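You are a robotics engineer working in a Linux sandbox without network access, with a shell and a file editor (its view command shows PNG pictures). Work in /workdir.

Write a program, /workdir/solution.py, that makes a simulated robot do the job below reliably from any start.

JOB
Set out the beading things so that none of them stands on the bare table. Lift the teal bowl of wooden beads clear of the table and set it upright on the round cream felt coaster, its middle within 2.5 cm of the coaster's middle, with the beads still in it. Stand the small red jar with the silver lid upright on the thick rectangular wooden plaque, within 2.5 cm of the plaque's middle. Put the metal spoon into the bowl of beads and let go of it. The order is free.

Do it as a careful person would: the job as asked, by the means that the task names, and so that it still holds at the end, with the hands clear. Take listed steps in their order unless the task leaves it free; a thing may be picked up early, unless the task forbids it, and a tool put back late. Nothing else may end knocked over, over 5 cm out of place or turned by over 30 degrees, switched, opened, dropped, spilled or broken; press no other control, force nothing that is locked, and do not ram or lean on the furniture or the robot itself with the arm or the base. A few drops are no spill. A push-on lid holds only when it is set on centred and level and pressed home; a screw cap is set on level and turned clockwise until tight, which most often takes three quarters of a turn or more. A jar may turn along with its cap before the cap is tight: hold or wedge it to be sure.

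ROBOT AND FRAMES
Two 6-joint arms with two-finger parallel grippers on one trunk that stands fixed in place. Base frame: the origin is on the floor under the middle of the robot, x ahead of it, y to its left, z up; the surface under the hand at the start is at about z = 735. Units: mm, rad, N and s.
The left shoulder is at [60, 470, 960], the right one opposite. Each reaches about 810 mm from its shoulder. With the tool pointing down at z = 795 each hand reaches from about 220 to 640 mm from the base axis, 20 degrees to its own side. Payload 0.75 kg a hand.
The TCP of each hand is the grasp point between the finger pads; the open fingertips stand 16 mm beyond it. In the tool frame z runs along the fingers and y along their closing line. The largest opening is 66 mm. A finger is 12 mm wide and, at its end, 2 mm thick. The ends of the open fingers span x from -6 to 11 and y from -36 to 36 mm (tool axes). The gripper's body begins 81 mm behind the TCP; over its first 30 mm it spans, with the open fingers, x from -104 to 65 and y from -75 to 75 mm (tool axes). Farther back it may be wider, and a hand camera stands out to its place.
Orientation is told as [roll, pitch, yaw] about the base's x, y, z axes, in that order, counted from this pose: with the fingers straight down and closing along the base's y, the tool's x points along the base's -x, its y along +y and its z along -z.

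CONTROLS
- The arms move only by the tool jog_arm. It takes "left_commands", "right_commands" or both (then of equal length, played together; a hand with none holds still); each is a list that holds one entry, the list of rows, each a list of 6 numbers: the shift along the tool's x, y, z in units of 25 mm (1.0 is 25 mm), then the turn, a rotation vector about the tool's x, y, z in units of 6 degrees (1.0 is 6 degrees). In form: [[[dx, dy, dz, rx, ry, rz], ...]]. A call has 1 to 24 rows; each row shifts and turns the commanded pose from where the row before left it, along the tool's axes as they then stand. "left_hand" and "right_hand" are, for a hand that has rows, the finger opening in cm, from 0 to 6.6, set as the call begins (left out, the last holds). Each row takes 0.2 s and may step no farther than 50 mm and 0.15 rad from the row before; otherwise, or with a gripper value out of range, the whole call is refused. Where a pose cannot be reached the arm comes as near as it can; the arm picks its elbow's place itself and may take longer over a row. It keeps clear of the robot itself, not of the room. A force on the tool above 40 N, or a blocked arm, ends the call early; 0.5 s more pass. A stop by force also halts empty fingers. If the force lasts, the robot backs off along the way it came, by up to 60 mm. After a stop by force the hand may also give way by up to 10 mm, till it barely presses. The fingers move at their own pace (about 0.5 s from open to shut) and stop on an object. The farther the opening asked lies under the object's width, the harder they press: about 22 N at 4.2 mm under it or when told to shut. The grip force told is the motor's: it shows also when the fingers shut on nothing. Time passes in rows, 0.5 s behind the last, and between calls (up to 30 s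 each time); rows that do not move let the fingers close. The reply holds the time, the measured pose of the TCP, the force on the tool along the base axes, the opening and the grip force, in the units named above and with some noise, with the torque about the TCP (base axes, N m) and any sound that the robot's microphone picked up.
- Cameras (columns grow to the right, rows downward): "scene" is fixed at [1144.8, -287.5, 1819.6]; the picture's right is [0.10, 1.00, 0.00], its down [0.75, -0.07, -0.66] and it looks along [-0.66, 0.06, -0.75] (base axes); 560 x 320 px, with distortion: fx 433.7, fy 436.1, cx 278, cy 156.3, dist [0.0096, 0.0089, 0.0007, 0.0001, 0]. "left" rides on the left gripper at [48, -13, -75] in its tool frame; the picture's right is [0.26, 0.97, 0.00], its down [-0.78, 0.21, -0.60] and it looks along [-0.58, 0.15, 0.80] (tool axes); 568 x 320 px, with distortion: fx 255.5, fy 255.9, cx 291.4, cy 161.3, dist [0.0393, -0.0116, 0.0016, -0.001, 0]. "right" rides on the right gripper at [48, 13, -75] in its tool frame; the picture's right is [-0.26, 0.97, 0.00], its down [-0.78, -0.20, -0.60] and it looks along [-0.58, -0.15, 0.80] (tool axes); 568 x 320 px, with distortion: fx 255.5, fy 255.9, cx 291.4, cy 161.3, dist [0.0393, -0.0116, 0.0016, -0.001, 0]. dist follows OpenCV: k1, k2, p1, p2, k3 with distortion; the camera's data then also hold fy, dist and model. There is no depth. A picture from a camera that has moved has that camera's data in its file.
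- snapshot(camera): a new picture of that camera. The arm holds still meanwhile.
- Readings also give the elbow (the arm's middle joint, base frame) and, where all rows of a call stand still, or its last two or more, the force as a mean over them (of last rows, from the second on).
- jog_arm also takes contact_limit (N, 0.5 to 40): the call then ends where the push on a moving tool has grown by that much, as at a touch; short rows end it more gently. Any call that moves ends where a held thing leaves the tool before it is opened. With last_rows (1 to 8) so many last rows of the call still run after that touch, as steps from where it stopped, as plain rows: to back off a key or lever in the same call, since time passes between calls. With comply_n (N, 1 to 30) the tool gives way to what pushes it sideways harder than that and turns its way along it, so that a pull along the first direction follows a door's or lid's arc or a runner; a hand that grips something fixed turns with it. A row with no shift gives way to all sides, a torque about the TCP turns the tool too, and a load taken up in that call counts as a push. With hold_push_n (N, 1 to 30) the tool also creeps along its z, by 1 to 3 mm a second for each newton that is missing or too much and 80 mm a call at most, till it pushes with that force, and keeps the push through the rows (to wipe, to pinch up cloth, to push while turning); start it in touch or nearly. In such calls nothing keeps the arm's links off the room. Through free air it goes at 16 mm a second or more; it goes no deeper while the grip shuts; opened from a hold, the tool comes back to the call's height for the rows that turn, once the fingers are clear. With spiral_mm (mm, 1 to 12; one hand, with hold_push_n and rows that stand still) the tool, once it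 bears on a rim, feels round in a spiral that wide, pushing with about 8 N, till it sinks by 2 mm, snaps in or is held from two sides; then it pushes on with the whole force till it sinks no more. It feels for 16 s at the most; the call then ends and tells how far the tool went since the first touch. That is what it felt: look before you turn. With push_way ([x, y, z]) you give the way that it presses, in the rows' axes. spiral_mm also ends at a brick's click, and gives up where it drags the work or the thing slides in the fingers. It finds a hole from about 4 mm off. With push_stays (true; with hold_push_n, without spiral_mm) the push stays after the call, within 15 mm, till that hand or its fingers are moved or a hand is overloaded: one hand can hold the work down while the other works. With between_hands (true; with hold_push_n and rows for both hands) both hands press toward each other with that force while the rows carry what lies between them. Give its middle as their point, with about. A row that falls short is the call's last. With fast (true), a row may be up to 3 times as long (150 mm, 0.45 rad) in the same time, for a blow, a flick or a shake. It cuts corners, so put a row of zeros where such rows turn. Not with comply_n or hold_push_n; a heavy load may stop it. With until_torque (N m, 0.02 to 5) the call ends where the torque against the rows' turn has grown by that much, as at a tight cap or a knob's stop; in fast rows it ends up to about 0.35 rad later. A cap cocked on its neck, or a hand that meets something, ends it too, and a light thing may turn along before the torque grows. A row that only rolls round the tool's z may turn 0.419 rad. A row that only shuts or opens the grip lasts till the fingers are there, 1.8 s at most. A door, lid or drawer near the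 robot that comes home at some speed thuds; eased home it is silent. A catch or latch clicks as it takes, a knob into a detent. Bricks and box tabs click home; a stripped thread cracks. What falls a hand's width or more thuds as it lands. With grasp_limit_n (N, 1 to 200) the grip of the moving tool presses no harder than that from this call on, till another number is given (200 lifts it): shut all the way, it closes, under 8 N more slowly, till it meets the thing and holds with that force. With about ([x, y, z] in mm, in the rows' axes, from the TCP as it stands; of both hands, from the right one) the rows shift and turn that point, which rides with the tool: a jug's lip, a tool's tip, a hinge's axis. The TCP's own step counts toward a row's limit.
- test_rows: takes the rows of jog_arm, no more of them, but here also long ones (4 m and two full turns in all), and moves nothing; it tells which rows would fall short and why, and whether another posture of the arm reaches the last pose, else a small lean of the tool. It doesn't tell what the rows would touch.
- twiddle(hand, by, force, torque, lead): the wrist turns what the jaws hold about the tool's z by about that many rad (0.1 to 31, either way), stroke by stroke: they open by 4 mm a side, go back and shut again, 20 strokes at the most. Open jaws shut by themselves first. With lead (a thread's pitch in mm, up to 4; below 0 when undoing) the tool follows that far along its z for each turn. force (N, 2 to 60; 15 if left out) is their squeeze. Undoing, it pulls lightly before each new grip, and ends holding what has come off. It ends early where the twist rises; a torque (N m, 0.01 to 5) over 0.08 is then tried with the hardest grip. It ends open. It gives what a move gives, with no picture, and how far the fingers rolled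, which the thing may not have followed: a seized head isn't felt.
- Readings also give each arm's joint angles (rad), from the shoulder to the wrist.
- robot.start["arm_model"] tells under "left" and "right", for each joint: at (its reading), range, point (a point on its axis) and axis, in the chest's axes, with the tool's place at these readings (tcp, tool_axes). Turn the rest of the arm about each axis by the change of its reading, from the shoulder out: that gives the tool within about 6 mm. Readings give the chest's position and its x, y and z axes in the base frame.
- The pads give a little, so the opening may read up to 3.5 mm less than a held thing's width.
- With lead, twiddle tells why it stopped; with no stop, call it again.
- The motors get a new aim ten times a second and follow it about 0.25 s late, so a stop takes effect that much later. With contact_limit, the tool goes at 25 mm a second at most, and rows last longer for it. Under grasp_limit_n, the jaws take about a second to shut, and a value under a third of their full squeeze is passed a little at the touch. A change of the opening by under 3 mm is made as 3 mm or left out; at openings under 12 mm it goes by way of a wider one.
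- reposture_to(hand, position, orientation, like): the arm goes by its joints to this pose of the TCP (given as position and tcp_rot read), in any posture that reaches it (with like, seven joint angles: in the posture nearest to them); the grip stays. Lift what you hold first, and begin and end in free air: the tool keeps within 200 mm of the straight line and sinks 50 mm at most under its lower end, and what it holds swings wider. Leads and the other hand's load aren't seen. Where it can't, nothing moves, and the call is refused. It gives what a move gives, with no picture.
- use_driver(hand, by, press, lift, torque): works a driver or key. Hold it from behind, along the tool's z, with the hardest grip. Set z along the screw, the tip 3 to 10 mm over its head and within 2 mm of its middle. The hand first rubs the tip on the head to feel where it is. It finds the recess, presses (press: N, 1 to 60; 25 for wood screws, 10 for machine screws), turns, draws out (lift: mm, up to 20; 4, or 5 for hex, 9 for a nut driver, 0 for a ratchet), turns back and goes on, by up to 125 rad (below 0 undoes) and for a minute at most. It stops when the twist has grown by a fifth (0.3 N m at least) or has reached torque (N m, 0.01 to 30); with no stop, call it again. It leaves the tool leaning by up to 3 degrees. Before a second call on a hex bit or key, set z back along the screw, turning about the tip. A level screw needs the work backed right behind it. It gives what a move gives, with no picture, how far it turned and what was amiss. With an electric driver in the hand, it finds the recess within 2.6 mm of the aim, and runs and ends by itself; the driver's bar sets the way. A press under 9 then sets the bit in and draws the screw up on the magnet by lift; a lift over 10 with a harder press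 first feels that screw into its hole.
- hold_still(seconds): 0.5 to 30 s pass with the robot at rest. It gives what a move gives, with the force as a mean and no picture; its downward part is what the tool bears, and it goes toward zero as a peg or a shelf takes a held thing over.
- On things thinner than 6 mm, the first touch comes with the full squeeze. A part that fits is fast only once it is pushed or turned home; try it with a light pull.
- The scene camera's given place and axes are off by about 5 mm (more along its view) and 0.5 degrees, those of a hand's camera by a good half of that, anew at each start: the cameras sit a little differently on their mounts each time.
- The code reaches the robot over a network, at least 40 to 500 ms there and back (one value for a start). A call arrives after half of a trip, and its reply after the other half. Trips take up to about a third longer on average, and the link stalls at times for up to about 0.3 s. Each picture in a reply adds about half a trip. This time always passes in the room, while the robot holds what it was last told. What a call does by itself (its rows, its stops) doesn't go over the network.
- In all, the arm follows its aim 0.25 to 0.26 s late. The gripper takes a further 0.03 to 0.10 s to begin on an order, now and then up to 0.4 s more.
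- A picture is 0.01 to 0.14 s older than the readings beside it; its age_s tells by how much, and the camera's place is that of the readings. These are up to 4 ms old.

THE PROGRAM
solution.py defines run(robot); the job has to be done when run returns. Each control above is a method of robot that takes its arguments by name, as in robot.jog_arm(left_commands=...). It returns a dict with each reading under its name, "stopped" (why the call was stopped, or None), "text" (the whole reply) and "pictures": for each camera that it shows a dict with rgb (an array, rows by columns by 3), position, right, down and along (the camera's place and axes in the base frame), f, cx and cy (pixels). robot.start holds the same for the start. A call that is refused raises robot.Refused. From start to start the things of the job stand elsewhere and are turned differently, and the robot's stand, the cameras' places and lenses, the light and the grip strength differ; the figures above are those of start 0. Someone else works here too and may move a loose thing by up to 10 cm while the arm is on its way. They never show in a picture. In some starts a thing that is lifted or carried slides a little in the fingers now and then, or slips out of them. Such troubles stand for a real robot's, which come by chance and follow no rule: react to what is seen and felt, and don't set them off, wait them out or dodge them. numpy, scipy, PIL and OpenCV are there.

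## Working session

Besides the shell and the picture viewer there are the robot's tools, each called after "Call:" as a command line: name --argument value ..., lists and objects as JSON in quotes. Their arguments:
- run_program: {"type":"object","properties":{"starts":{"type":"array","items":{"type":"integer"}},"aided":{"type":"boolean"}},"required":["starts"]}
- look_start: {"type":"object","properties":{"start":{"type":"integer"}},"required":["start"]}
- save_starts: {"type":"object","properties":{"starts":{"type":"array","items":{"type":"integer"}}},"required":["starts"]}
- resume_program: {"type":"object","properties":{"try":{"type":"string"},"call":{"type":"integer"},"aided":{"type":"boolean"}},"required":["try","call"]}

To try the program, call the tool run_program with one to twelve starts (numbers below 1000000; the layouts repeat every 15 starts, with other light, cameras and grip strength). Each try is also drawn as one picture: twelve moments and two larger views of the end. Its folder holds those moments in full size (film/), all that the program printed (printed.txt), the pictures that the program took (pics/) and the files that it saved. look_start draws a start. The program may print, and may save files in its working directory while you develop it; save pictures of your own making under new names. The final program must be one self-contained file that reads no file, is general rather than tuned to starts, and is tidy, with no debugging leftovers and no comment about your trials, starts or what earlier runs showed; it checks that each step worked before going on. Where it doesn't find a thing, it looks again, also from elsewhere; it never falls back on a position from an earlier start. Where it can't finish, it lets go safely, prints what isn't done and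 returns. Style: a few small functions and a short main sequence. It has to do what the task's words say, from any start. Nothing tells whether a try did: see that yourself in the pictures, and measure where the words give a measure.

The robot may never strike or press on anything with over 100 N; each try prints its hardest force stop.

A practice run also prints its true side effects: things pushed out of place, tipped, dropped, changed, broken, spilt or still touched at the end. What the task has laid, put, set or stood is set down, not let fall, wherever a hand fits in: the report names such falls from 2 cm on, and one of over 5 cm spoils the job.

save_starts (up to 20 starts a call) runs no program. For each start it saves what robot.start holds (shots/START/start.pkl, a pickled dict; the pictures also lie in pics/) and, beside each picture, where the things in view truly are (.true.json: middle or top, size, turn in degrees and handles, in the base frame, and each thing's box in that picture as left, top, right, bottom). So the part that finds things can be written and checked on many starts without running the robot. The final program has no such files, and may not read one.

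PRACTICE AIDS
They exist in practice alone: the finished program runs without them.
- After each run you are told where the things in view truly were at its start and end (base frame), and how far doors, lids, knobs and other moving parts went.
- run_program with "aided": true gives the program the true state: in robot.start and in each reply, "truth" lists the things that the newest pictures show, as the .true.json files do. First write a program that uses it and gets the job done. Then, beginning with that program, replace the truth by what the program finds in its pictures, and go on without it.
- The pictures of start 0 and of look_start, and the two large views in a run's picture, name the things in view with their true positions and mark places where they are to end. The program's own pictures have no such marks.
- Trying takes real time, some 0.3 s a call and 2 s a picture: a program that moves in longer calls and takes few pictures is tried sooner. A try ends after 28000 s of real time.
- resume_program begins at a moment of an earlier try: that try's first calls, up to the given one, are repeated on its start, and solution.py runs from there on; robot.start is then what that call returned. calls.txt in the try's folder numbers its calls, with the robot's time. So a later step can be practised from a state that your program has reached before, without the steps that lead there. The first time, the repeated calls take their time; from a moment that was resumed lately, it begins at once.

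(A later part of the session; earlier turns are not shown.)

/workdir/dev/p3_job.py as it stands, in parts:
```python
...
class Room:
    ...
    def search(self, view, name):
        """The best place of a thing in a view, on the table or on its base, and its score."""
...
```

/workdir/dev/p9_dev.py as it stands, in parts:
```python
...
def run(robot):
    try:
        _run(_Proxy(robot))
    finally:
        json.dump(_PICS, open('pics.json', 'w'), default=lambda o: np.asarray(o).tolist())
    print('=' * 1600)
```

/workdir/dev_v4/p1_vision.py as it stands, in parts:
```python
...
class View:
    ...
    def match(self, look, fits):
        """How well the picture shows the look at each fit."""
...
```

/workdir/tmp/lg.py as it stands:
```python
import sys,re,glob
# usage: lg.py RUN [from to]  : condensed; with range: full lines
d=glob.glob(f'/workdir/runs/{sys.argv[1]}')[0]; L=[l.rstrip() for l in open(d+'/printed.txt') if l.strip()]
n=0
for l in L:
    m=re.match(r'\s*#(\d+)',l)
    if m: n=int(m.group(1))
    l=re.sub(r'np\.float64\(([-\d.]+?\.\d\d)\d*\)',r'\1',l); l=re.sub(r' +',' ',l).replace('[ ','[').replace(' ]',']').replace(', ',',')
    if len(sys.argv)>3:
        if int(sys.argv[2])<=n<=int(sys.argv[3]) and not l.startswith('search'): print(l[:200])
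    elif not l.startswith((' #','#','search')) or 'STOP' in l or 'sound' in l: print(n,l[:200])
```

```bash
cd /workdir && python tmp/sm.py 024
```

```text
024_start100 calls 336 Fmax 30 jar 4 bowl 18 spoon 25 trace:spoon 1.08 err [5.7 -11.1] 
  jar/r2 pl:0.98[-2,-6] ja:0.97[4,-1] ja:1.02[3,-3] grasp+1 put+2 ja:0.85[2,-2] 
  bowl/r0 co:0.86[-1,-9] bo:1.02[-2,-6] bo:0.98[-2,-6] grasp+1 put+16 bo:0.85[5,-2] 
  spoon/l6* sp:1.37[6,-18] sp:1.3[4,-19] grasp+2 put+2 
  spoon/r1 bo:0.85[-2,4] sp:1.43[1,4] sp:1.4[0,-2] grasp+0 put-3 peek:44 <<330 Trying again: what is left is out of sight or out of reach>> peek:469
024_start101 calls 249 Fmax 35 jar 7 bowl 5 spoon 23 
  jar/r1 pl:0.99[-5,-2] ja:0.96[1,-1] <<9 MOVED jar [423.0,-335.0,768.0] [362.0,-348.0,768.0] 83.0 82.0>> ja:none <<12 Trying again: the jar is not where it should be>> 
  jar/r2 pl:1.1[-6,-5] ja:0.92[-5,-1] ja:0.99[-3,-2] grasp+1 put-3 ja:0.77[1,-1] 
  bowl/l1 co:0.86[-1,-4] bo:1.09[-5,-10] bo:1.04[-9,0] grasp+1 put+3 bo:0.79[0,-2] 
  spoon/l15 bo:0.96[-3,-3] sp:1.33[-2,-16] sp:1.27[-1,-11] grasp+5 put+8 peek:445
024_start102 calls 316 Fmax 28 jar 3 bowl 23 spoon 36 
  jar/r2 pl:1.05[-7,-2] ja:0.89[-2,4] ja:0.99[1,2] grasp+1 put+27 ja:0.71[1,-4] 
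  bowl/r0 co:0.98[-5,-7] bo:1.17[6,-11] bo:1.03[8,-12] grasp-0 <<112 Trying again: stopped in row 15 (right hand): the held thing left the tool; the commanded pose is now the meas>> 
  bowl/r1 co:0.89[-5,-3] bo:0.96[-2,-6] bo:0.94[1,-5] grasp-3 put-4 bo:0.87[-1,-1] 
  spoon/r4 bo:0.98[-4,-8] sp:1.36[-3,-12] sp:1.35[-2,-7] grasp+6 <<231 Trying again: stopped in row 1 (right hand): the held thing left the tool; the commanded pose is now the measu>> 
  spoon/r3 bo:0.93[-7,-8] sp:1.39[-4,-7] sp:1.34[-3,-1] grasp+4 put-5 peek:562
024_start103 calls 243 Fmax 30 jar 5 bowl 11 spoon 31 
  jar/r3 pl:1.16[1,0] ja:0.96[1,6] ja:0.97[1,4] grasp-1 put-4 ja:0.93[6,0] 
  bowl/l1 co:0.85[5,-8] bo:1.16[-10,-6] bo:1.08[-12,-6] grasp+1 put+5 bo:0.74[4,-6] 
  spoon/l3 bo:0.69[3,1] sp:1.46[1,-11] sp:1.48[1,-6] grasp-1 put+2 peek:471
024_start104 calls 399 Fmax 22 jar 169 bowl 4 spoon 307 
  jar/r2 pl:1.07[4,0] ja:0.87[5,2] ja:1.02[4,4] grasp-0 <<38 Trying again: stopped in row 13 (right hand): the held thing left the tool; the commanded pose is now the meas>> 
  jar/r2 pl:1.11[4,-3] ja:0.41[-13,15] <<46 Trying again: the jar is not where it should be>> 
  jar/r2 pl:1.09[7,2] ja:0.41[5,1] <<53 Trying again: the jar is not where it should be>> 
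  jar/r2 pl:1.09[4,-2] ja:0.4[-2,12] <<63 Trying again: the jar is not where it should be>> 
  jar/r2 pl:1.1[5,2] ja:0.43[-9,16] <<80 Trying again: the jar is not where it should be>> 
  jar/r2 pl:1.05[5,-2] ja:0.44[1,20] <<99 Trying again: the jar is not where it should be>> 
  jar/r3 pl:1.08[7,5] ja:0.39[3,21] <<118 Trying again: the jar is not where it should be>> 
  jar/r2 pl:1.12[7,4] ja:0.55[-2,11] ja:0.66[-6,7] grasp+1 <<152 Trying again: the jar is not in the fingers>> 
  jar/r3 pl:1.13[2,3] ja:0.39[-3,17] <<174 Trying again: the jar is not where it should be>> 
  bowl/r2 co:0.83[2,-7] bo:0.93[-2,3] bo:0.96[0,3] grasp-2 <<228 Trying again: stopped in row 8 (right hand): the held thing left the tool; the commanded pose is now the measu>> 
  bowl/r1 co:0.85[4,5] bo:1.18[1,5] bo:1.02[0,4] grasp-1 put-4 bo:0.96[0,4] 
  jar/r3 pl:1.13[2,3] ja:0.49[2,6] <<336 Trying again: the jar is not where it should be>> 
  jar/r4 pl:1.06[6,4] ja:0.5[3,7] ja:0.47[2,20] <<348 Trying again: the jar is not where it should be>> 
  jar/r3 pl:1.09[0,-1] ja:0.6[-7,10] ja:0.58[-4,10] grasp-1 <<388 Trying again: stopped in row 5 (right hand): the held thing left the tool; the commanded pose is now the measu>> <<399 Not done: jar,spoon>>
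024_start105 calls 231 Fmax 24 jar 12 bowl 12 spoon 20 
  jar/r1 pl:1.01[3,0] ja:0.93[2,-2] <<9 MOVED jar [460.0,-418.0,768.0] [487.0,-444.0,768.0] 44.0 45.0>> <<10 MOVED jar [487.0,-444.0,768.0] [506.0,-461.0,768.0] 45.0 46.0>> ja:0.95[-4,0] grasp+0 put-0 ja:0.87[3,-2] 
  bowl/r1 co:0.82[-6,-5] bo:1.0[0,-4] bo:0.95[-2,-2] grasp-1 put-4 bo:0.86[0,-3] 
  spoon/r2 bo:0.91[-2,0] sp:1.21[-4,0] sp:1.27[-3,2] grasp+0 put-4 peek:707
024_start106 calls 210 Fmax 29 jar 4 bowl 9 spoon 343 
  jar/r1 pl:1.18[0,-2] ja:0.82[0,-4] ja:0.95[-2,-2] grasp-2 put+1 ja:0.66[3,-2] 
  bowl/r0 co:0.9[-8,-9] bo:1.12[-2,-9] bo:1.01[-4,-4] grasp-1 put+2 bo:0.96[-9,-5] 
  spoon/r4 bo:1.07[-3,-6] sp:1.4[-7,-4] sp:1.45[4,2] <<153 MOVED spoon [568.0,-46.0,742.0] [566.0,48.0,742.0] 5.0 -29.0>> grasp+6 <<178 Trying again: the spoon is not in the fingers>> 
  spoon/r2073* <<200 Trying again: what is left is out of sight or out of reach>> 
  spoon/r2073* <<201 Trying again: what is left is out of sight or out of reach>> 
  spoon/r2074* <<202 Trying again: what is left is out of sight or out of reach>> 
  spoon/r2075* <<203 Trying again: what is left is out of sight or out of reach>> 
  spoon/r2076* <<204 Trying again: what is left is out of sight or out of reach>> 
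  spoon/r2077* <<205 Trying again: what is left is out of sight or out of reach>> 
  spoon/r2077* <<206 Trying again: what is left is out of sight or out of reach>> 
  spoon/r2076* <<207 Trying again: what is left is out of sight or out of reach>> 
  spoon/r2074* <<208 Trying again: what is left is out of sight or out of reach>> 
  spoon/r2077* <<209 Trying again: what is left is out of sight or out of reach>> 
  spoon/r2073* <<210 Trying again: what is left is out of sight or out of reach>> <<210 Not done: spoon>>
024_start107 calls 308 Fmax 28 jar 4 bowl 9 spoon 22 
  jar/r1 pl:1.03[1,2] ja:0.78[-4,-5] ja:0.81[-4,-4] grasp-1 put+33 ja:0.65[6,0] 
  bowl/r0 co:0.86[-2,-3] bo:1.04[1,1] bo:0.95[0,0] grasp+0 put-2 bo:0.94[0,0] 
  spoon/r8 bo:1.04[3,3] sp:1.35[-2,-10] sp:1.36[-4,-2] grasp+4 <<179 Trying again: stopped in row 5 (right hand): the held thing left the tool; the commanded pose is now the measu>> 
  spoon/r8 bo:1.01[0,0] sp:1.47[2,-6] sp:1.47[2,-4] grasp+1 put-2 peek:0 <<290 Trying again: what is left is out of sight or out of reach>> peek:0 trace:none 
  spoon/l5334 <<300 Trying again: what is left is out of sight or out of reach>> 
  spoon/l5336 <<301 Trying again: what is left is out of sight or out of reach>> 
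  spoon/l5336 <<302 Trying again: what is left is out of sight or out of reach>> 
  spoon/l5336 <<303 Trying again: what is left is out of sight or out of reach>> 
  spoon/l5339 <<304 Trying again: what is left is out of sight or out of reach>> 
  spoon/l5336 <<305 Trying again: what is left is out of sight or out of reach>> 
  spoon/l5340 <<306 Trying again: what is left is out of sight or out of reach>> 
  spoon/l5336 <<307 Trying again: what is left is out of sight or out of reach>> 
  spoon/l5340 <<308 Trying again: what is left is out of sight or out of reach>> <<308 Not done: spoon>>
```

```bash
cd /workdir && sed -i "s/print('=' \* 1600)/print('.')/" dev/p9_dev.py; c(){ python tmp/lg.py $1 $2 $3 | sed -e 's/; the commanded.*//; s/stopped in row//' | cut -c1-150; echo; }; c 024_start104 35 39; c 024_start102 36 46 | grep -v "^#"| tail -9;  c 024_start107 36 44 | tail -7; c 024_start102 109 113; grep -B3 -A3 "^put bowl" runs/024_start10{0,2}/printed.txt -h | tr -s ' ' | cut -c1-150
```

```text
 #35 r t55.8 n4 [386.4,-292.3,775.6] [0 -23 29] F [-1.3,-2.5,4.1] w 46.1 32.8 HELD jar [14. -4. 2.] tilt 0
 #36 r t57.5 n5 [378.1,-295.9,817.1] [0 -20 30] F [-1.2,-1.5,-10.7] w 46.1 33.1 HELD jar [14. -3. 2.] tilt 2
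 #37 r t58.6 n2 [385.6,-291.8,828.5] [0 -22 30] F [0.1,0.8,-9.4] w 46.1 32.9 HELD jar [14. -4. 2.] tilt 1
 #38 r t62.4 n16 [553.6,-193.2,848.4] [0 -25 18] F [8.0,5.1,0.6] w 0.0 25.5 HELD jar [148. -8. 28.] tilt 89 STOP  13 (right hand): the held thing left
Trying again:  13 (right hand): the held thing left the tool
 #39 r t64.3 n4 [552.8,-193.9,847.7] [0 -24 18] F [3.8,1.9,0.8] w 65.9 0.1

 #38 r t60.6 n16 [597.8,-274.3,840.3] [0 -16 -15] F [-20.9,-9.1,-0.7] w 48.9 26.3 HELD jar [9. 2. 28.] tilt 18
 #39 r t61.6 n2 [595.0,-270.3,830.8] [0 -15 -15] F [-13.4,-6.2,2.1] w 48.9 26.3 HELD jar [9. 2. 28.] tilt 18
 #41 r t62.9 n1 [594.6,-269.6,829.3] [0 -15 -15] F [-6.7,-3.6,3.6] w 48.9 26.3 HELD jar [9. 2. 28.] tilt 18
 #42 r t63.7 n1 [595.3,-269.0,827.2] [0 -15 -15] F [-2.3,-0.6,4.7] w 48.9 25.5 HELD jar [10. 2. 29.] tilt 18
 #43 r t64.5 n1 [595.5,-268.6,825.3] [0 -15 -15] F [4.7,1.7,4.8] w 48.9 26.7 HELD jar [10. 2. 28.] tilt 18
 #44 r t65.3 n1 [594.1,-268.7,822.2] [0 -15 -15] F [5.0,2.3,4.9] w 48.9 26.0 HELD jar [10. 2. 29.] tilt 18
 #45 r t66.1 n1 [593.7,-269.1,819.7] [0 -15 -15] F [-4.2,-2.5,4.6] w 48.9 25.7 HELD jar [10. 2. 28.] tilt 18
 #46 r t66.9 n1 [594.0,-269.1,819.7] [0 -15 -15] F [-4.8,-2.8,7.4] w 48.9 25.7 HELD jar [9. 2. 28.] tilt 18

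 #39 r t71.1 n16 [479.6,-302.1,842.4] [1 -8 -61] F [-13.0,-6.1,1.8] w 49.2 21.0 HELD jar [14. -1. 32.] tilt 11
 #40 r t75.1 n16 [560.7,-261.7,844.9] [0 -9 15] F [-18.6,-6.5,-0.4] w 49.2 21.3 HELD jar [12. 0. 35.] tilt 14
 #41 r t76.3 n2 [558.7,-262.5,831.7] [0 -8 15] F [-13.9,-5.2,0.9] w 49.2 20.7 HELD jar [13. 1. 35.] tilt 12
#42 snap scene {'bowl': (348,48,763,0),'coaster': (321,-213,741,0),'jar': (551,-264,794,12),'plaque': (555,-266,743,0),'spoon': (521,-1,742,0)}
 #43 r t78.0 n1 [558.4,-262.6,830.1] [0 -8 15] F [-2.6,-0.3,3.3] w 49.2 20.8 HELD jar [12. 0. 35.] tilt 12
 #44 r t79.1 n1 [559.2,-262.6,827.4] [0 -8 15] F [-1.7,-0.8,4.7] w 49.2 20.7 HELD jar [13. 1. 35.] tilt 12

 #109 r t136.2 n4 [312.6,-4.6,777.1] [-16 0 135] F [-7.8,-15.7,5.0] w 3.6 25.8 HELD bowl [-12. -59. 30.] tilt 2
 #110 r t137.8 n5 [308.7,-12.5,803.3] [-13 1 135] F [-0.9,-0.5,-12.9] w 3.6 26.1 HELD bowl [-12. -60. 30.] tilt 1
 #111 r t138.9 n3 [311.7,-5.3,831.0] [-16 0 135] F [3.0,7.3,-10.3] w 3.6 25.9 HELD bowl [-12. -60. 31.] tilt 2
 #112 r t143.1 n16 [356.6,-102.2,839.6] [-16 -2 81] F [0.3,0.3,-0.6] w 0.0 20.4 HELD bowl [-47. -25. 89.] tilt 0 STOP  15 (right hand): the held thing
Trying again:  15 (right hand): the held thing left the tool
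 #113 r t143.9 n1 [355.8,-103.8,839.5] [-16 -1 81] F [-1.7,-2.2,-6.1] w 0.0 20.1 HELD bowl [-49. -26. 89.] tilt 0

 #133 r t159.7 n1 [314.3, -294.9, 807.6] [16 -1 45] F [4.0, -2.7, 17.9] w 3.6 31.2 HELD bowl [13. 57. 52.] tilt 2 
 #134 r t160.5 n1 [315.1, -295.2, 806.4] [16 -1 45] F [8.4, -2.6, 20.3] w 3.6 31.0 HELD bowl [15. 58. 51.] tilt 3 
lower [27.9 25. 22.3 20.1 19.1 17.6 16.4] [ 7.7 2.9 13.1 17.9 20.3] 5.5 14 
put bowl [ 310.82 -295.16 790. 0.28 0. 0.79] [ 4.28 -0.04 16.4 -0.01 -0.02 0.01] 
 #135 r t162.1 n4 [310.1, -294.5, 799.4] [16 0 45] F [2.0, 0.8, 6.5] w 50.2 0.0 
 #136 r t162.9 n1 [307.2, -295.9, 799.7] [17 1 45] F [5.4, 2.6, -5.8] w 50.2 0.1 
 #137 r t163.7 n1 [306.1, -296.2, 803.3] [17 1 45] F [6.0, 2.4, -9.4] w 50.2 0.1 
--
 #176 r t210.3 n1 [386.9, -358.0, 787.1] [16 0 0] F [4.6, -0.4, 10.4] w 6.0 26.1 HELD bowl [ 7. 56. 31.] tilt 0 
 #177 r t211.1 n1 [386.6, -359.2, 786.0] [16 0 0] F [1.0, -4.2, 20.1] w 6.0 26.1 HELD bowl [ 8. 57. 32.] tilt 0 
lower [ 8.4 6.7 4.1 1.1 -0.6 -2.9 -4. ] [ 6.9 7.1 7.7 10.4 20.1] 4.8 21 
put bowl [ 384.84 -358.01 790. 0.28 0. -0. ] [ 1.76 -1.19 -4. -0. -0.01 -0. ] 
 #178 r t212.7 n4 [383.4, -358.5, 780.8] [16 0 0] F [0.2, -0.6, 4.2] w 50.4 0.0 
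 #179 r t213.5 n1 [380.0, -359.1, 780.5] [16 1 0] F [1.2, -0.4, -3.9] w 50.4 0.0 
 #180 r t214.3 n1 [378.4, -360.0, 782.6] [15 2 0] F [3.7, -0.9, -11.0] w 50.4 0.1 
```

```bash
cd /workdir && python - <<'E'
import glob,re,numpy as np
for d in sorted(glob.glob('runs/01[1-4]*')+glob.glob('runs/024*')):
    prev=None; out=[]; t0=0
    for l in open(d+'/printed.txt'):
        m=re.search(r'#(\d+) \w t([\d.]+) n(\d+) .* w ([\d.]+) ([\d.]+) HELD (\w+) \[(.*?)\] tilt (\w+)',l)
        if not m:
            if re.match(r'\s+#\d+',l): prev=None
            continue
        w=float(m.group(4)); p=np.array([float(v) for v in m.group(7).split()]); k=m.group(6); t=float(m.group(2))
        if not prev: t0=t
        if prev and prev[0]==k and prev[2]>0.8 and (np.linalg.norm(p-prev[1])>(7 if k!='spoon' else 14) or w<0.8): out.append(f"{k}#{m.group(1)}(n{m.group(3)},{prev[3]-t0:.0f}-{t-t0:.0f}s) {(p-prev[1]).astype(int).tolist()} w{prev[2]}>{w} t{m.group(8)}".replace(', ',','))
        prev=(k,p,w,t)
    if out: print(d[5:],*out,sep=' | ')
E
```

```text
011_start10 | bowl#87(n24,31-36s) [-4,-5,12] w6.7>4.5 t4
011_start3 | jar#29(n20,3-8s) [8,-12,0] w46.4>46.4 t17 | jar#30(n20,8-14s) [25,5,3] w46.4>46.4 t4 | jar#31(n18,14-18s) [-26,-4,-3] w46.4>46.4 t17 | jar#32(n18,18-23s) [-7,12,0] w46.4>46.4 t2 | jar#72(n18,3-8s) [7,-12,0] w45.6>45.6 t18 | jar#73(n18,8-13s) [32,5,8] w45.6>45.6 t6 | jar#74(n18,13-14s) [-28,-2,-15] w45.6>45.6 t6 | jar#75(n1,14-16s) [7,1,5] w45.6>45.6 t7 | jar#115(n14,8-11s) [23,-1,10] w46.8>46.8 t4 | jar#116(n7,11-12s) [-15,1,-13] w46.8>46.8 t9 | jar#118(n9,14-15s) [-5,0,-5] w46.8>46.8 t9 | jar#119(n9,15-16s) [12,-1,10] w46.8>46.8 t7 | jar#120(n24,16-18s) [-31,4,-20] w46.8>45.2 t4 | jar#121(n1,18-19s) [18,-2,11] w45.2>45.0 t2 | bowl#152(n16,4-8s) [-2,9,-2] w3.6>3.6 t4
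011_start5 | bowl#59(n5,0-2s) [-5,-5,14] w7.6>5.6 t14 | spoon#117(n20,8-12s) [-1,-14,1] w4.8>4.8 t29
012_start3 | jar#51(n16,3-8s) [11,-1,-2] w47.8>47.8 t4 | jar#130(n16,4-8s) [-7,-2,2] w47.6>47.6 t3 | jar#201(n16,3-8s) [-7,-3,2] w47.6>47.6 t4 | jar#348(n16,4-8s) [-6,-4,2] w46.4>46.4 t4 | jar#417(n16,4-8s) [-8,-2,2] w48.2>48.2 t4 | jar#491(n16,4-8s) [-7,-3,3] w47.6>47.6 t3
013_start3 | jar#56(n18,3-8s) [9,-11,-1] w44.2>44.2 t4 | jar#57(n18,8-12s) [13,8,-7] w44.2>44.2 t9 | bowl#140(n5,0-2s) [-1,4,12] w7.4>5.4 t14 | bowl#142(n16,4-8s) [2,-17,-1] w5.4>5.6 t9 | bowl#143(n16,8-12s) [-12,-8,-3] w5.6>5.6 t7 | bowl#227(n16,3-7s) [-3,-8,-3] w3.6>3.6 t5 | bowl#228(n16,7-12s) [-4,1,6] w3.6>3.6 t6 | bowl#305(n16,3-8s) [5,-5,3] w4.8>4.8 t3
013_start49 | bowl#258(n16,3-7s) [1,2,22] w4.9>4.3 t6
013_start5 | bowl#127(n5,0-2s) [-3,-4,12] w8.4>6.4 t11
013_start58 | bowl#133(n24,3-9s) [7,3,1] w3.6>3.6 t4 | bowl#134(n24,9-15s) [0,-12,8] w3.6>3.6 t5
013_start8 | bowl#125(n5,0-2s) [-2,-3,9] w5.7>4.8 t10
014_start26 | bowl#119(n16,2-6s) [1,-12,5] w3.8>3.8 t2
014_start5 | jar#41(n16,6-10s) [2,5,-5] w43.6>43.6 t7 | bowl#261(n5,0-2s) [-4,-4,11] w8.8>6.4 t12 | spoon#406(n24,3-8s) [-18,8,0] w1.6>1.6 t86
014_start7 | spoon#285(n5,0-2s) [0,-3,33] w5.6>0.0 t18
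024_start100 | bowl#119(n16,3-6s) [1,-2,24] w3.6>3.4 t6
024_start101 | bowl#130(n16,3-8s) [2,-11,6] w4.1>4.1 t2
024_start102 | jar#37(n16,2-6s) [1,-2,22] w47.7>48.9 t17 | bowl#112(n16,3-7s) [-35,35,58] w3.6>0.0 t0
024_start103 | bowl#116(n24,3-8s) [10,0,4] w4.2>3.5 t5 | bowl#117(n24,8-14s) [-3,-10,7] w3.5>3.5 t4
024_start104 | jar#38(n16,3-7s) [134,-4,26] w46.1>0.0 t89 | bowl#226(n5,0-2s) [-3,-2,16] w5.0>5.4 t7 | bowl#227(n3,2-3s) [-4,-11,20] w5.4>5.8 t16 | bowl#228(n15,3-6s) [16,-5,30] w5.8>0.0 t0 | jar#388(n5,0-2s) [25,-4,16] w45.0>0.0 t89
024_start106 | bowl#112(n16,3-7s) [-1,-2,9] w3.4>3.4 t3
024_start107 | jar#38(n2,2-3s) [5,-2,27] w47.9>49.2 t12 | spoon#179(n5,0-3s) [9,12,19] w6.9>0.0 t5
```

```bash
cd /workdir; ls dev tmp runs | head -120; wc -l dev/*.py; cat dev/p0_head.py
```

```text
dev:
build.py
p0_head.py
p1_vision.py
p2_plan.py
p3_job.py
p9_dev.py

runs:
002_start0
006_start0
007_start0
008_start0
008_start1
008_start6
009_start0
009_start1
009_start2
010_start0
010_start2
010_start8
011_start10
011_start14
011_start3
011_start4
011_start5
011_start7
012_start14
012_start22
012_start3
012_start4
013_start14
013_start3
013_start49
013_start5
013_start58
013_start8
014_start14
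014_start26
014_start49
014_start5
014_start7
014_start8
015_start14
016_start14
017_start14
018_start26
019_start14
020_start26
021_start26
022_start26
023_start26
024_start100
024_start101
024_start102
024_start103
024_start104
024_start105
024_start106
024_start107

tmp:
a.py
crop.py
dev.py
ed.py
exp_lib.py
lg.py
m.png
m0.png
m1.png
m2.png
mc.npy
mont.py
mont2.py
p1_a.py
p1_b.py
p1_c.py
pv.py
sm.py
t_bare.py
t_cad.py
t_cad2.py
t_cad3.py
t_cad4.py
t_dbg.py
t_dec.py
t_err.py
t_far.py
t_fit.py
t_h.py
t_hand.py
t_hole.py
t_loc.py
t_loc2.py
t_look.py
t_mask.py
t_mask2.py
t_mc.py
t_note.py
t_note2.py
t_plan.py
t_plan2.py
t_plan3.py
t_plan4.py
t_plan5.py
t_plan6.py
t_via.py
t_vis.py
v.py
v1.py
    7 dev/build.py
   28 dev/p0_head.py
  222 dev/p1_vision.py
  239 dev/p2_plan.py
  384 dev/p3_job.py
   82 dev/p9_dev.py
  962 total
"""Set out the beading things: jar on the plaque, bowl on the coaster, spoon in the bowl.

Units are mm and rad, in the base frame.
A hand pose is (x, y, z, roll, pitch, yaw): straight down, then pitched, rolled and yawed.
A thing's place is (x, y, z, yaw) of the middle of its foot.
"""
from collections import namedtuple
from contextlib import suppress
from copy import copy

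import cv2
import numpy as np
from scipy.spatial.transform import Rotation

TABLE = 735.0
SHOULDER = {"left": np.array([60.0, 470.0, 960.0]), "right": np.array([60.0, -470.0, 960.0])}
rad = np.radians


def wrap(angle):
    return (angle + np.pi) % (2 * np.pi) - np.pi


def apart(a, b):
    """Level distance between two places or poses."""
    return float(np.hypot(a[0] - b[0], a[1] - b[1]))
```

```bash
cd /workdir; cat dev/p1_vision.py
```

```text
# ---------------------------------------------------------------- seeing

def ring(radius, z, count=24, start=0.0, end=360.0):
    angles = rad(start + (end - start) * (np.arange(count) + 0.5) / count)
    return np.c_[radius * np.cos(angles), radius * np.sin(angles), np.full(count, z)]


def disc(radius, z):
    return np.vstack([ring(radius, z, 12), ring(0.6 * radius, z, 8), ring(0.2 * radius, z, 3)])


def line(a, b, count=8):
    return np.linspace(a, b, count)


def frame(x, y, z):
    corners = [(x, y, z), (-x, y, z), (-x, -y, z), (x, -y, z), (x, y, z)]
    return [line(a, b, 10)[1:-1] for a, b in zip(corners, corners[1:])]


def mirrored(points):
    return [points, points * [1, -1, 1]]


# A thing's look in its own axes. period: the turn that brings it back to itself (0: round, x toward the camera);
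# mark: a cue that has to show near its middle, and the height of that; outlines with their weight;
# patches: (cue, points, weight); the scores that count as seen: least anywhere, faint where it is expected.
Look = namedtuple("Look", "period mark outlines weight patches least faint")
STEM = line((18, 0, 8), (-66, 0, 6), 16)
ROUND_SPOON = np.vstack([*mirrored(STEM + [0, 13, 0]), ring(1, 1, 10, -130, 130) * [34, 23, 8] + [46, 0, 0],
                         line((-78, 0, 5), (-90, 0, 5), 5)])
ROUND_PLAQUE = np.vstack(frame(76, 58, 8))
LOOKS = {
    "bowl": Look(0, ("wood", 22), [ring(69, 56, 40, 80, 280), ring(67, 56, 24, -80, 80)], 0.8,
                 [("wood", disc(24, 22), 0.3), ("wood", ring(58, 50), -0.3), ("teal", ring(62, 53), 0.3),
                  ("teal", ring(78, 56, 16, 90, 270), -0.2)], 0.7, 0.55),
    "coaster": Look(0, ("pink", 12), [ring(50, 12, 40)], 0.8,
                    [("pink", disc(22, 12), 0.5), ("pink", ring(44, 12), -0.5), ("thin", ring(42, 12), -0.3),
                     ("plain", ring(44, 12), 0.1)], 0.65, 0.55),
    "jar": Look(0, ("red", 45), [ring(26, 66, 32), ring(26, 55, 8, -70, 70), ring(24.5, 0, 8, -70, 70),
                                 *mirrored(line((0, 25, 4), (0, 25, 30), 4))], 0.9,
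                [("red", np.vstack([ring(24, z, 7, -65, 65) for z in (8, 25, 42, 49)]), 0.4),
                 ("red", disc(18, 66), -0.15), ("red", ring(38, 0, 9, -70, 70), -0.3),
                 ("plain", ring(38, 0, 9, -70, 70), 0.1)], 0.6, 0.5),
    "plaque": Look(np.pi, ("tan", 16), frame(59, 41.5, 16), 0.8,
                   [("tan", np.vstack([disc(20, 16), *frame(50, 33, 16)]), 0.4),
                    ("wood", ROUND_PLAQUE, -0.3), ("plain", ROUND_PLAQUE, 0.2)], 0.9, 0.85),
    "spoon": Look(2 * np.pi, ("thin", 8), [ring(1, 1, 20, -150, 150) * [24, 14, 10] + [46, 0, 0],
                                           *mirrored(line((18, 2.2, 8), (-66, 4.2, 6), 16))], 0.6,
                  [("thin", STEM, 0.4), ("metal", disc(1, 1) * [20, 11, 7] + [46, 0, 0], 0.4),
                   ("thin", ROUND_SPOON, -0.8), ("plain", ROUND_SPOON, 0.3)], 1.0, 0.88),
    "caddy": Look(0, None, [ring(156, 157, 48, 70, 290)], 0.8,
                  [("dark", ring(155, 157, 48, 70, 290), 0.4), ("dark", ring(170, 157, 40, 70, 290), -0.4),
                   ("thin", ring(144, 157, 40, 70, 290), 0.2), ("thin", ring(173, 157, 40, 70, 290), -0.2),
                   ("dark", np.vstack([disc(100, 130), disc(110, 30)]), 0.2),
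                   ("dark", ring(190, 10, 12, -70, 70), -0.2)], 0.6, 0.25),
}


def ramp(values, low, high):
    return np.clip((values - low) / (high - low), 0, 1)


def blur(image, sigma):
    return cv2.GaussianBlur(image, (0, 0), sigma)


def square(size):
    return np.ones((int(size) | 1,) * 2, np.uint8)


def sample(image, pixels):
    return cv2.remap(image, pixels, None, cv2.INTER_LINEAR)


class View:
    """One picture, turned into maps of colour cues (relative to the table's colour) and of edge directions."""

    def __init__(self, picture, fingertips=None):
        self.camera, self.fingertips = picture, fingertips
        self.pixel = (picture["position"][2] - TABLE) / picture["f"] * 1.25
        logs = np.log(blur(picture["rgb"].astype(np.float32), 0.7) + 8)
        light = logs.mean(2)
        r, g, b = np.moveaxis(logs - np.median(logs[light > np.percentile(light, 75)], 0), 2, 0)
        red, blue, light = r - g, b - g, (r + g + b) / 3
        self.hidden = hidden = self.big_dark_things(light < -1.35)
        shade = cv2.morphologyEx(light, cv2.MORPH_BLACKHAT, square(36 / self.pixel))
        fine = square(max(5, 14 / self.pixel))
        thin = cv2.morphologyEx(light, cv2.MORPH_CLOSE, fine) - cv2.morphologyEx(light, cv2.MORPH_OPEN, fine)
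        cues = {
            "wood": ramp(-blue, 0.1, 0.24) * ramp(red, 0.0, 0.1) * ramp(red, 0.5, 0.38),
            "tan": ramp(red - blue, 0.05, 0.4) * ramp(-blue, 0.02, 0.1) * ramp(light, -1.1, -0.8),
            "teal": ramp(-red, 0.0, 0.12),
            "red": ramp(red, 0.06, 0.3) * ramp(blue, -0.28, -0.16) * ramp(light, -0.1, -0.4),
            "pink": ramp(red, 0.1, 0.22) * ramp(abs(blue), 0.25, 0.15) * ramp(light, -0.9, -0.6),
            "plain": ramp(abs(red), 0.25, 0.15) * ramp(abs(blue), 0.3, 0.2) * ramp(light, -1.1, -0.8),
            "metal": ramp(shade, 0.15, 0.6) * ramp(np.hypot(red, blue), 0.45, 0.3),
            "thin": ramp(thin, 0.06, 0.35),
        }
        self.cues = {name: blur((cue * ~hidden).astype(np.float32), 0.6) for name, cue in cues.items()}
        self.cues["dark"] = blur(ramp(-light, 0.4, 1.0), 0.6)
        dx, dy = (cv2.Sobel(logs, -1, *order, scale=1 / 8) for order in ((1, 0), (0, 1)))
        xx, yy, xy = ((a * b).mean(2) for a, b in ((dx, dx), (dy, dy), (dx, dy)))
        gain = (~hidden | (fingertips is None)) / (xx + yy + 0.025 ** 2)
        self.edges = blur(np.dstack([yy - xx, -2 * xy]) * gain[..., None], 1.0)

    @staticmethod
    def big_dark_things(dark):
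        """The robot's own parts and the caddy, which hide what lies behind them."""
        solid = cv2.morphologyEx(dark.astype(np.uint8), cv2.MORPH_OPEN, square(5))
        _, labels, stats, _ = cv2.connectedComponentsWithStats(solid)
        big = (stats[:, cv2.CC_STAT_AREA] > 2000)[labels] & (solid > 0)
        return cv2.dilate(big.astype(np.uint8), square(7)) > 0

    def blanked(self, cylinders):
        """The view without what the upright cylinders (place, radius, height) cover."""
        keep = np.ones(self.hidden.shape, np.float32)
        for place, radius, height in cylinders:
            points = self.project(np.vstack([ring(0.85 * radius, 0), ring(radius + 5, height)]) + place[:3])
            cv2.fillConvexPoly(keep, cv2.convexHull(points.astype(np.int32)), 0)
        view = copy(self)
        view.edges, view.cues = self.edges * keep[..., None], {name: cue * keep for name, cue in self.cues.items()}
        return view

    def project(self, points):
        camera = self.camera
        x, y, z = np.moveaxis((points - camera["position"]) @ np.array(
            [camera["right"], camera["down"], camera["along"]]).T, -1, 0)
        x, y = (np.clip(v / np.maximum(z, 1), -1.6, 1.6) for v in (x, y))
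        k1, k2, p1, p2, k3 = camera.get("dist", (0,) * 5)
        r = x * x + y * y
        gain = 1 + r * (k1 + r * (k2 + r * k3))
        u = camera["cx"] + camera["f"] * (x * gain + 2 * p1 * x * y + p2 * (r + 2 * x * x))
        v = camera["cy"] + camera.get("fy", camera["f"]) * (y * gain + p1 * (r + 2 * y * y) + 2 * p2 * x * y)
        return np.stack([u, v], -1).astype(np.float32)

    def pixels(self, look, points, fits):
        """Where the points show for each fit (x, y, z, yaw, and the hand's unknown lean about x and y)."""
        toward = self.camera["position"][:2] - fits[:, :2]
        yaw = fits[:, 3:4] if look.period else np.arctan2(toward[:, 1:], toward[:, :1])
        x, y, z = points.T
        world = fits[:, None, :3] + np.stack([x * np.cos(yaw) - y * np.sin(yaw), x * np.sin(yaw) + y * np.cos(yaw),
                                              z + 0 * yaw], -1)
        if self.fingertips is not None:
            world += np.cross((fits[:, [4, 5, 5]] * [1, 1, 0])[:, None], world - self.fingertips)
        return self.project(world)

    def match(self, look, fits):
        """How well the picture shows the look at each fit."""
        along = []
        for outline in look.outlines:
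            pixels = self.pixels(look, outline, fits)
            du, dv = np.moveaxis(np.gradient(pixels, axis=1), -1, 0)
            way = np.stack([du * du - dv * dv, 2 * du * dv], -1) / (du * du + dv * dv + 1e-6)[..., None]
            along.append((sample(self.edges, pixels) * way).sum(-1))
        score = look.weight * np.hstack(along).mean(1)
        for cue, points, weight in look.patches:
            score += weight * sample(self.cues[cue], self.pixels(look, points, fits)).mean(1)
        return score

    def find(self, look, spots, z, yaws=None):
        """The best place of the look at or near the spots (x, y), and its score."""
        if look.mark:
            cue, height = look.mark
            marks = cv2.dilate(self.cues[cue], square(24 / self.pixel))
            parts = np.array_split(np.c_[spots, np.full(len(spots), z + height)], len(spots) // 9000 + 1)
            spots = spots[np.hstack([sample(marks, self.project(part[None]))[0] for part in parts]) > 0.2]
        fits = np.c_[spots, np.full(len(spots), z), np.zeros((len(spots), 3))]
        if yaws is None:
            yaws = np.arange(0, look.period, rad(9)) if look.period else [0.0]
        fits = np.vstack([fits + [0, 0, 0, yaw, 0, 0] for yaw in yaws])
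        if not len(fits):
            return None, 0.0
        scores = np.concatenate([self.match(look, part) for part in np.array_split(fits, len(fits) // 4000 + 1)])
        found = []
        for _ in range(4):
            best = fits[scores.argmax()]
            found.append(self.refine(look, best))
            scores[(np.hypot(*(fits - best)[:, :2].T) < 12) & (abs(wrap(fits[:, 3] - best[3])) < 1)] = -9
        return max(found, key=lambda result: result[1])

    def near(self, name, place, reach):
        """The thing's best place within reach of an expected one, and its score."""
        look = LOOKS[name]
        yaws = place[3] + rad(np.arange(-15, 16, 5)) if look.period else None
        found, score = self.find(look, grid(place, reach, reach, 3), place[2], yaws)
        return (None if found is None else np.r_[found[:2], place[2], found[3] if look.period else place[3]]), score

    def refine(self, look, fit):
        """Shrinking random search round a fit. A hand camera's height and lean are only roughly known."""
        doubt = np.array([4.0, 0.05, 0.05]) * (self.fingertips is not None)
        spread = np.array([4, 4, doubt[0], 0.07, *doubt[1:] * 0.6])
        random, prior = np.random.default_rng(0), fit[[2, 4, 5]]
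        for _ in range(14):
            fits = fit + spread * random.normal(size=(200, 6))
            scores = self.match(look, fits) - 0.012 * (((fits[:, [2, 4, 5]] - prior) / (doubt + 1e-9)) ** 2).sum(1)
            elite = fits[np.argsort(-scores)[:12]]
            fit, spread = elite.mean(0), 0.5 * spread + 0.6 * elite.std(0)
        return fit[:4], float(scores.max())

    def covered_beads(self, bowl):
        """The area (mm2) of the heap of beads that something covers, in the strip between the open fingers."""
        spots = grid(bowl, 52, 52, 1)
        pixels = self.project(np.c_[spots, np.full(len(spots), bowl[2] + 22)]).reshape(105, 105, 2)
        inside = (np.hypot(*(spots - bowl[:2]).T).reshape(105, 105) < 52) & (abs(pixels[..., 0] - self.camera["cx"]) < 60)
        beads = (inside & (sample(self.cues["wood"], pixels) > 0.3)).astype(np.uint8)
        corners = cv2.findNonZero(cv2.morphologyEx(beads, cv2.MORPH_OPEN, square(5)))
        if corners is None:
            return 0
        heap = cv2.erode(cv2.fillConvexPoly(0 * beads, cv2.convexHull(corners), 1), square(7))
        cover = heap * (1 - beads) * (1 - sample(self.hidden.astype(np.uint8), pixels))
        return int(cv2.morphologyEx(cover, cv2.MORPH_OPEN, square(3)).sum())


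def grid(centre, half_x, half_y, step):
    x, y = np.meshgrid(np.arange(-half_x, half_x + 1, step), np.arange(-half_y, half_y + 1, step))
    return np.c_[x.ravel(), y.ravel()] + centre[:2]


WORKTOP = grid(np.array([480.0, 0.0]), 260, 560, 4)
```

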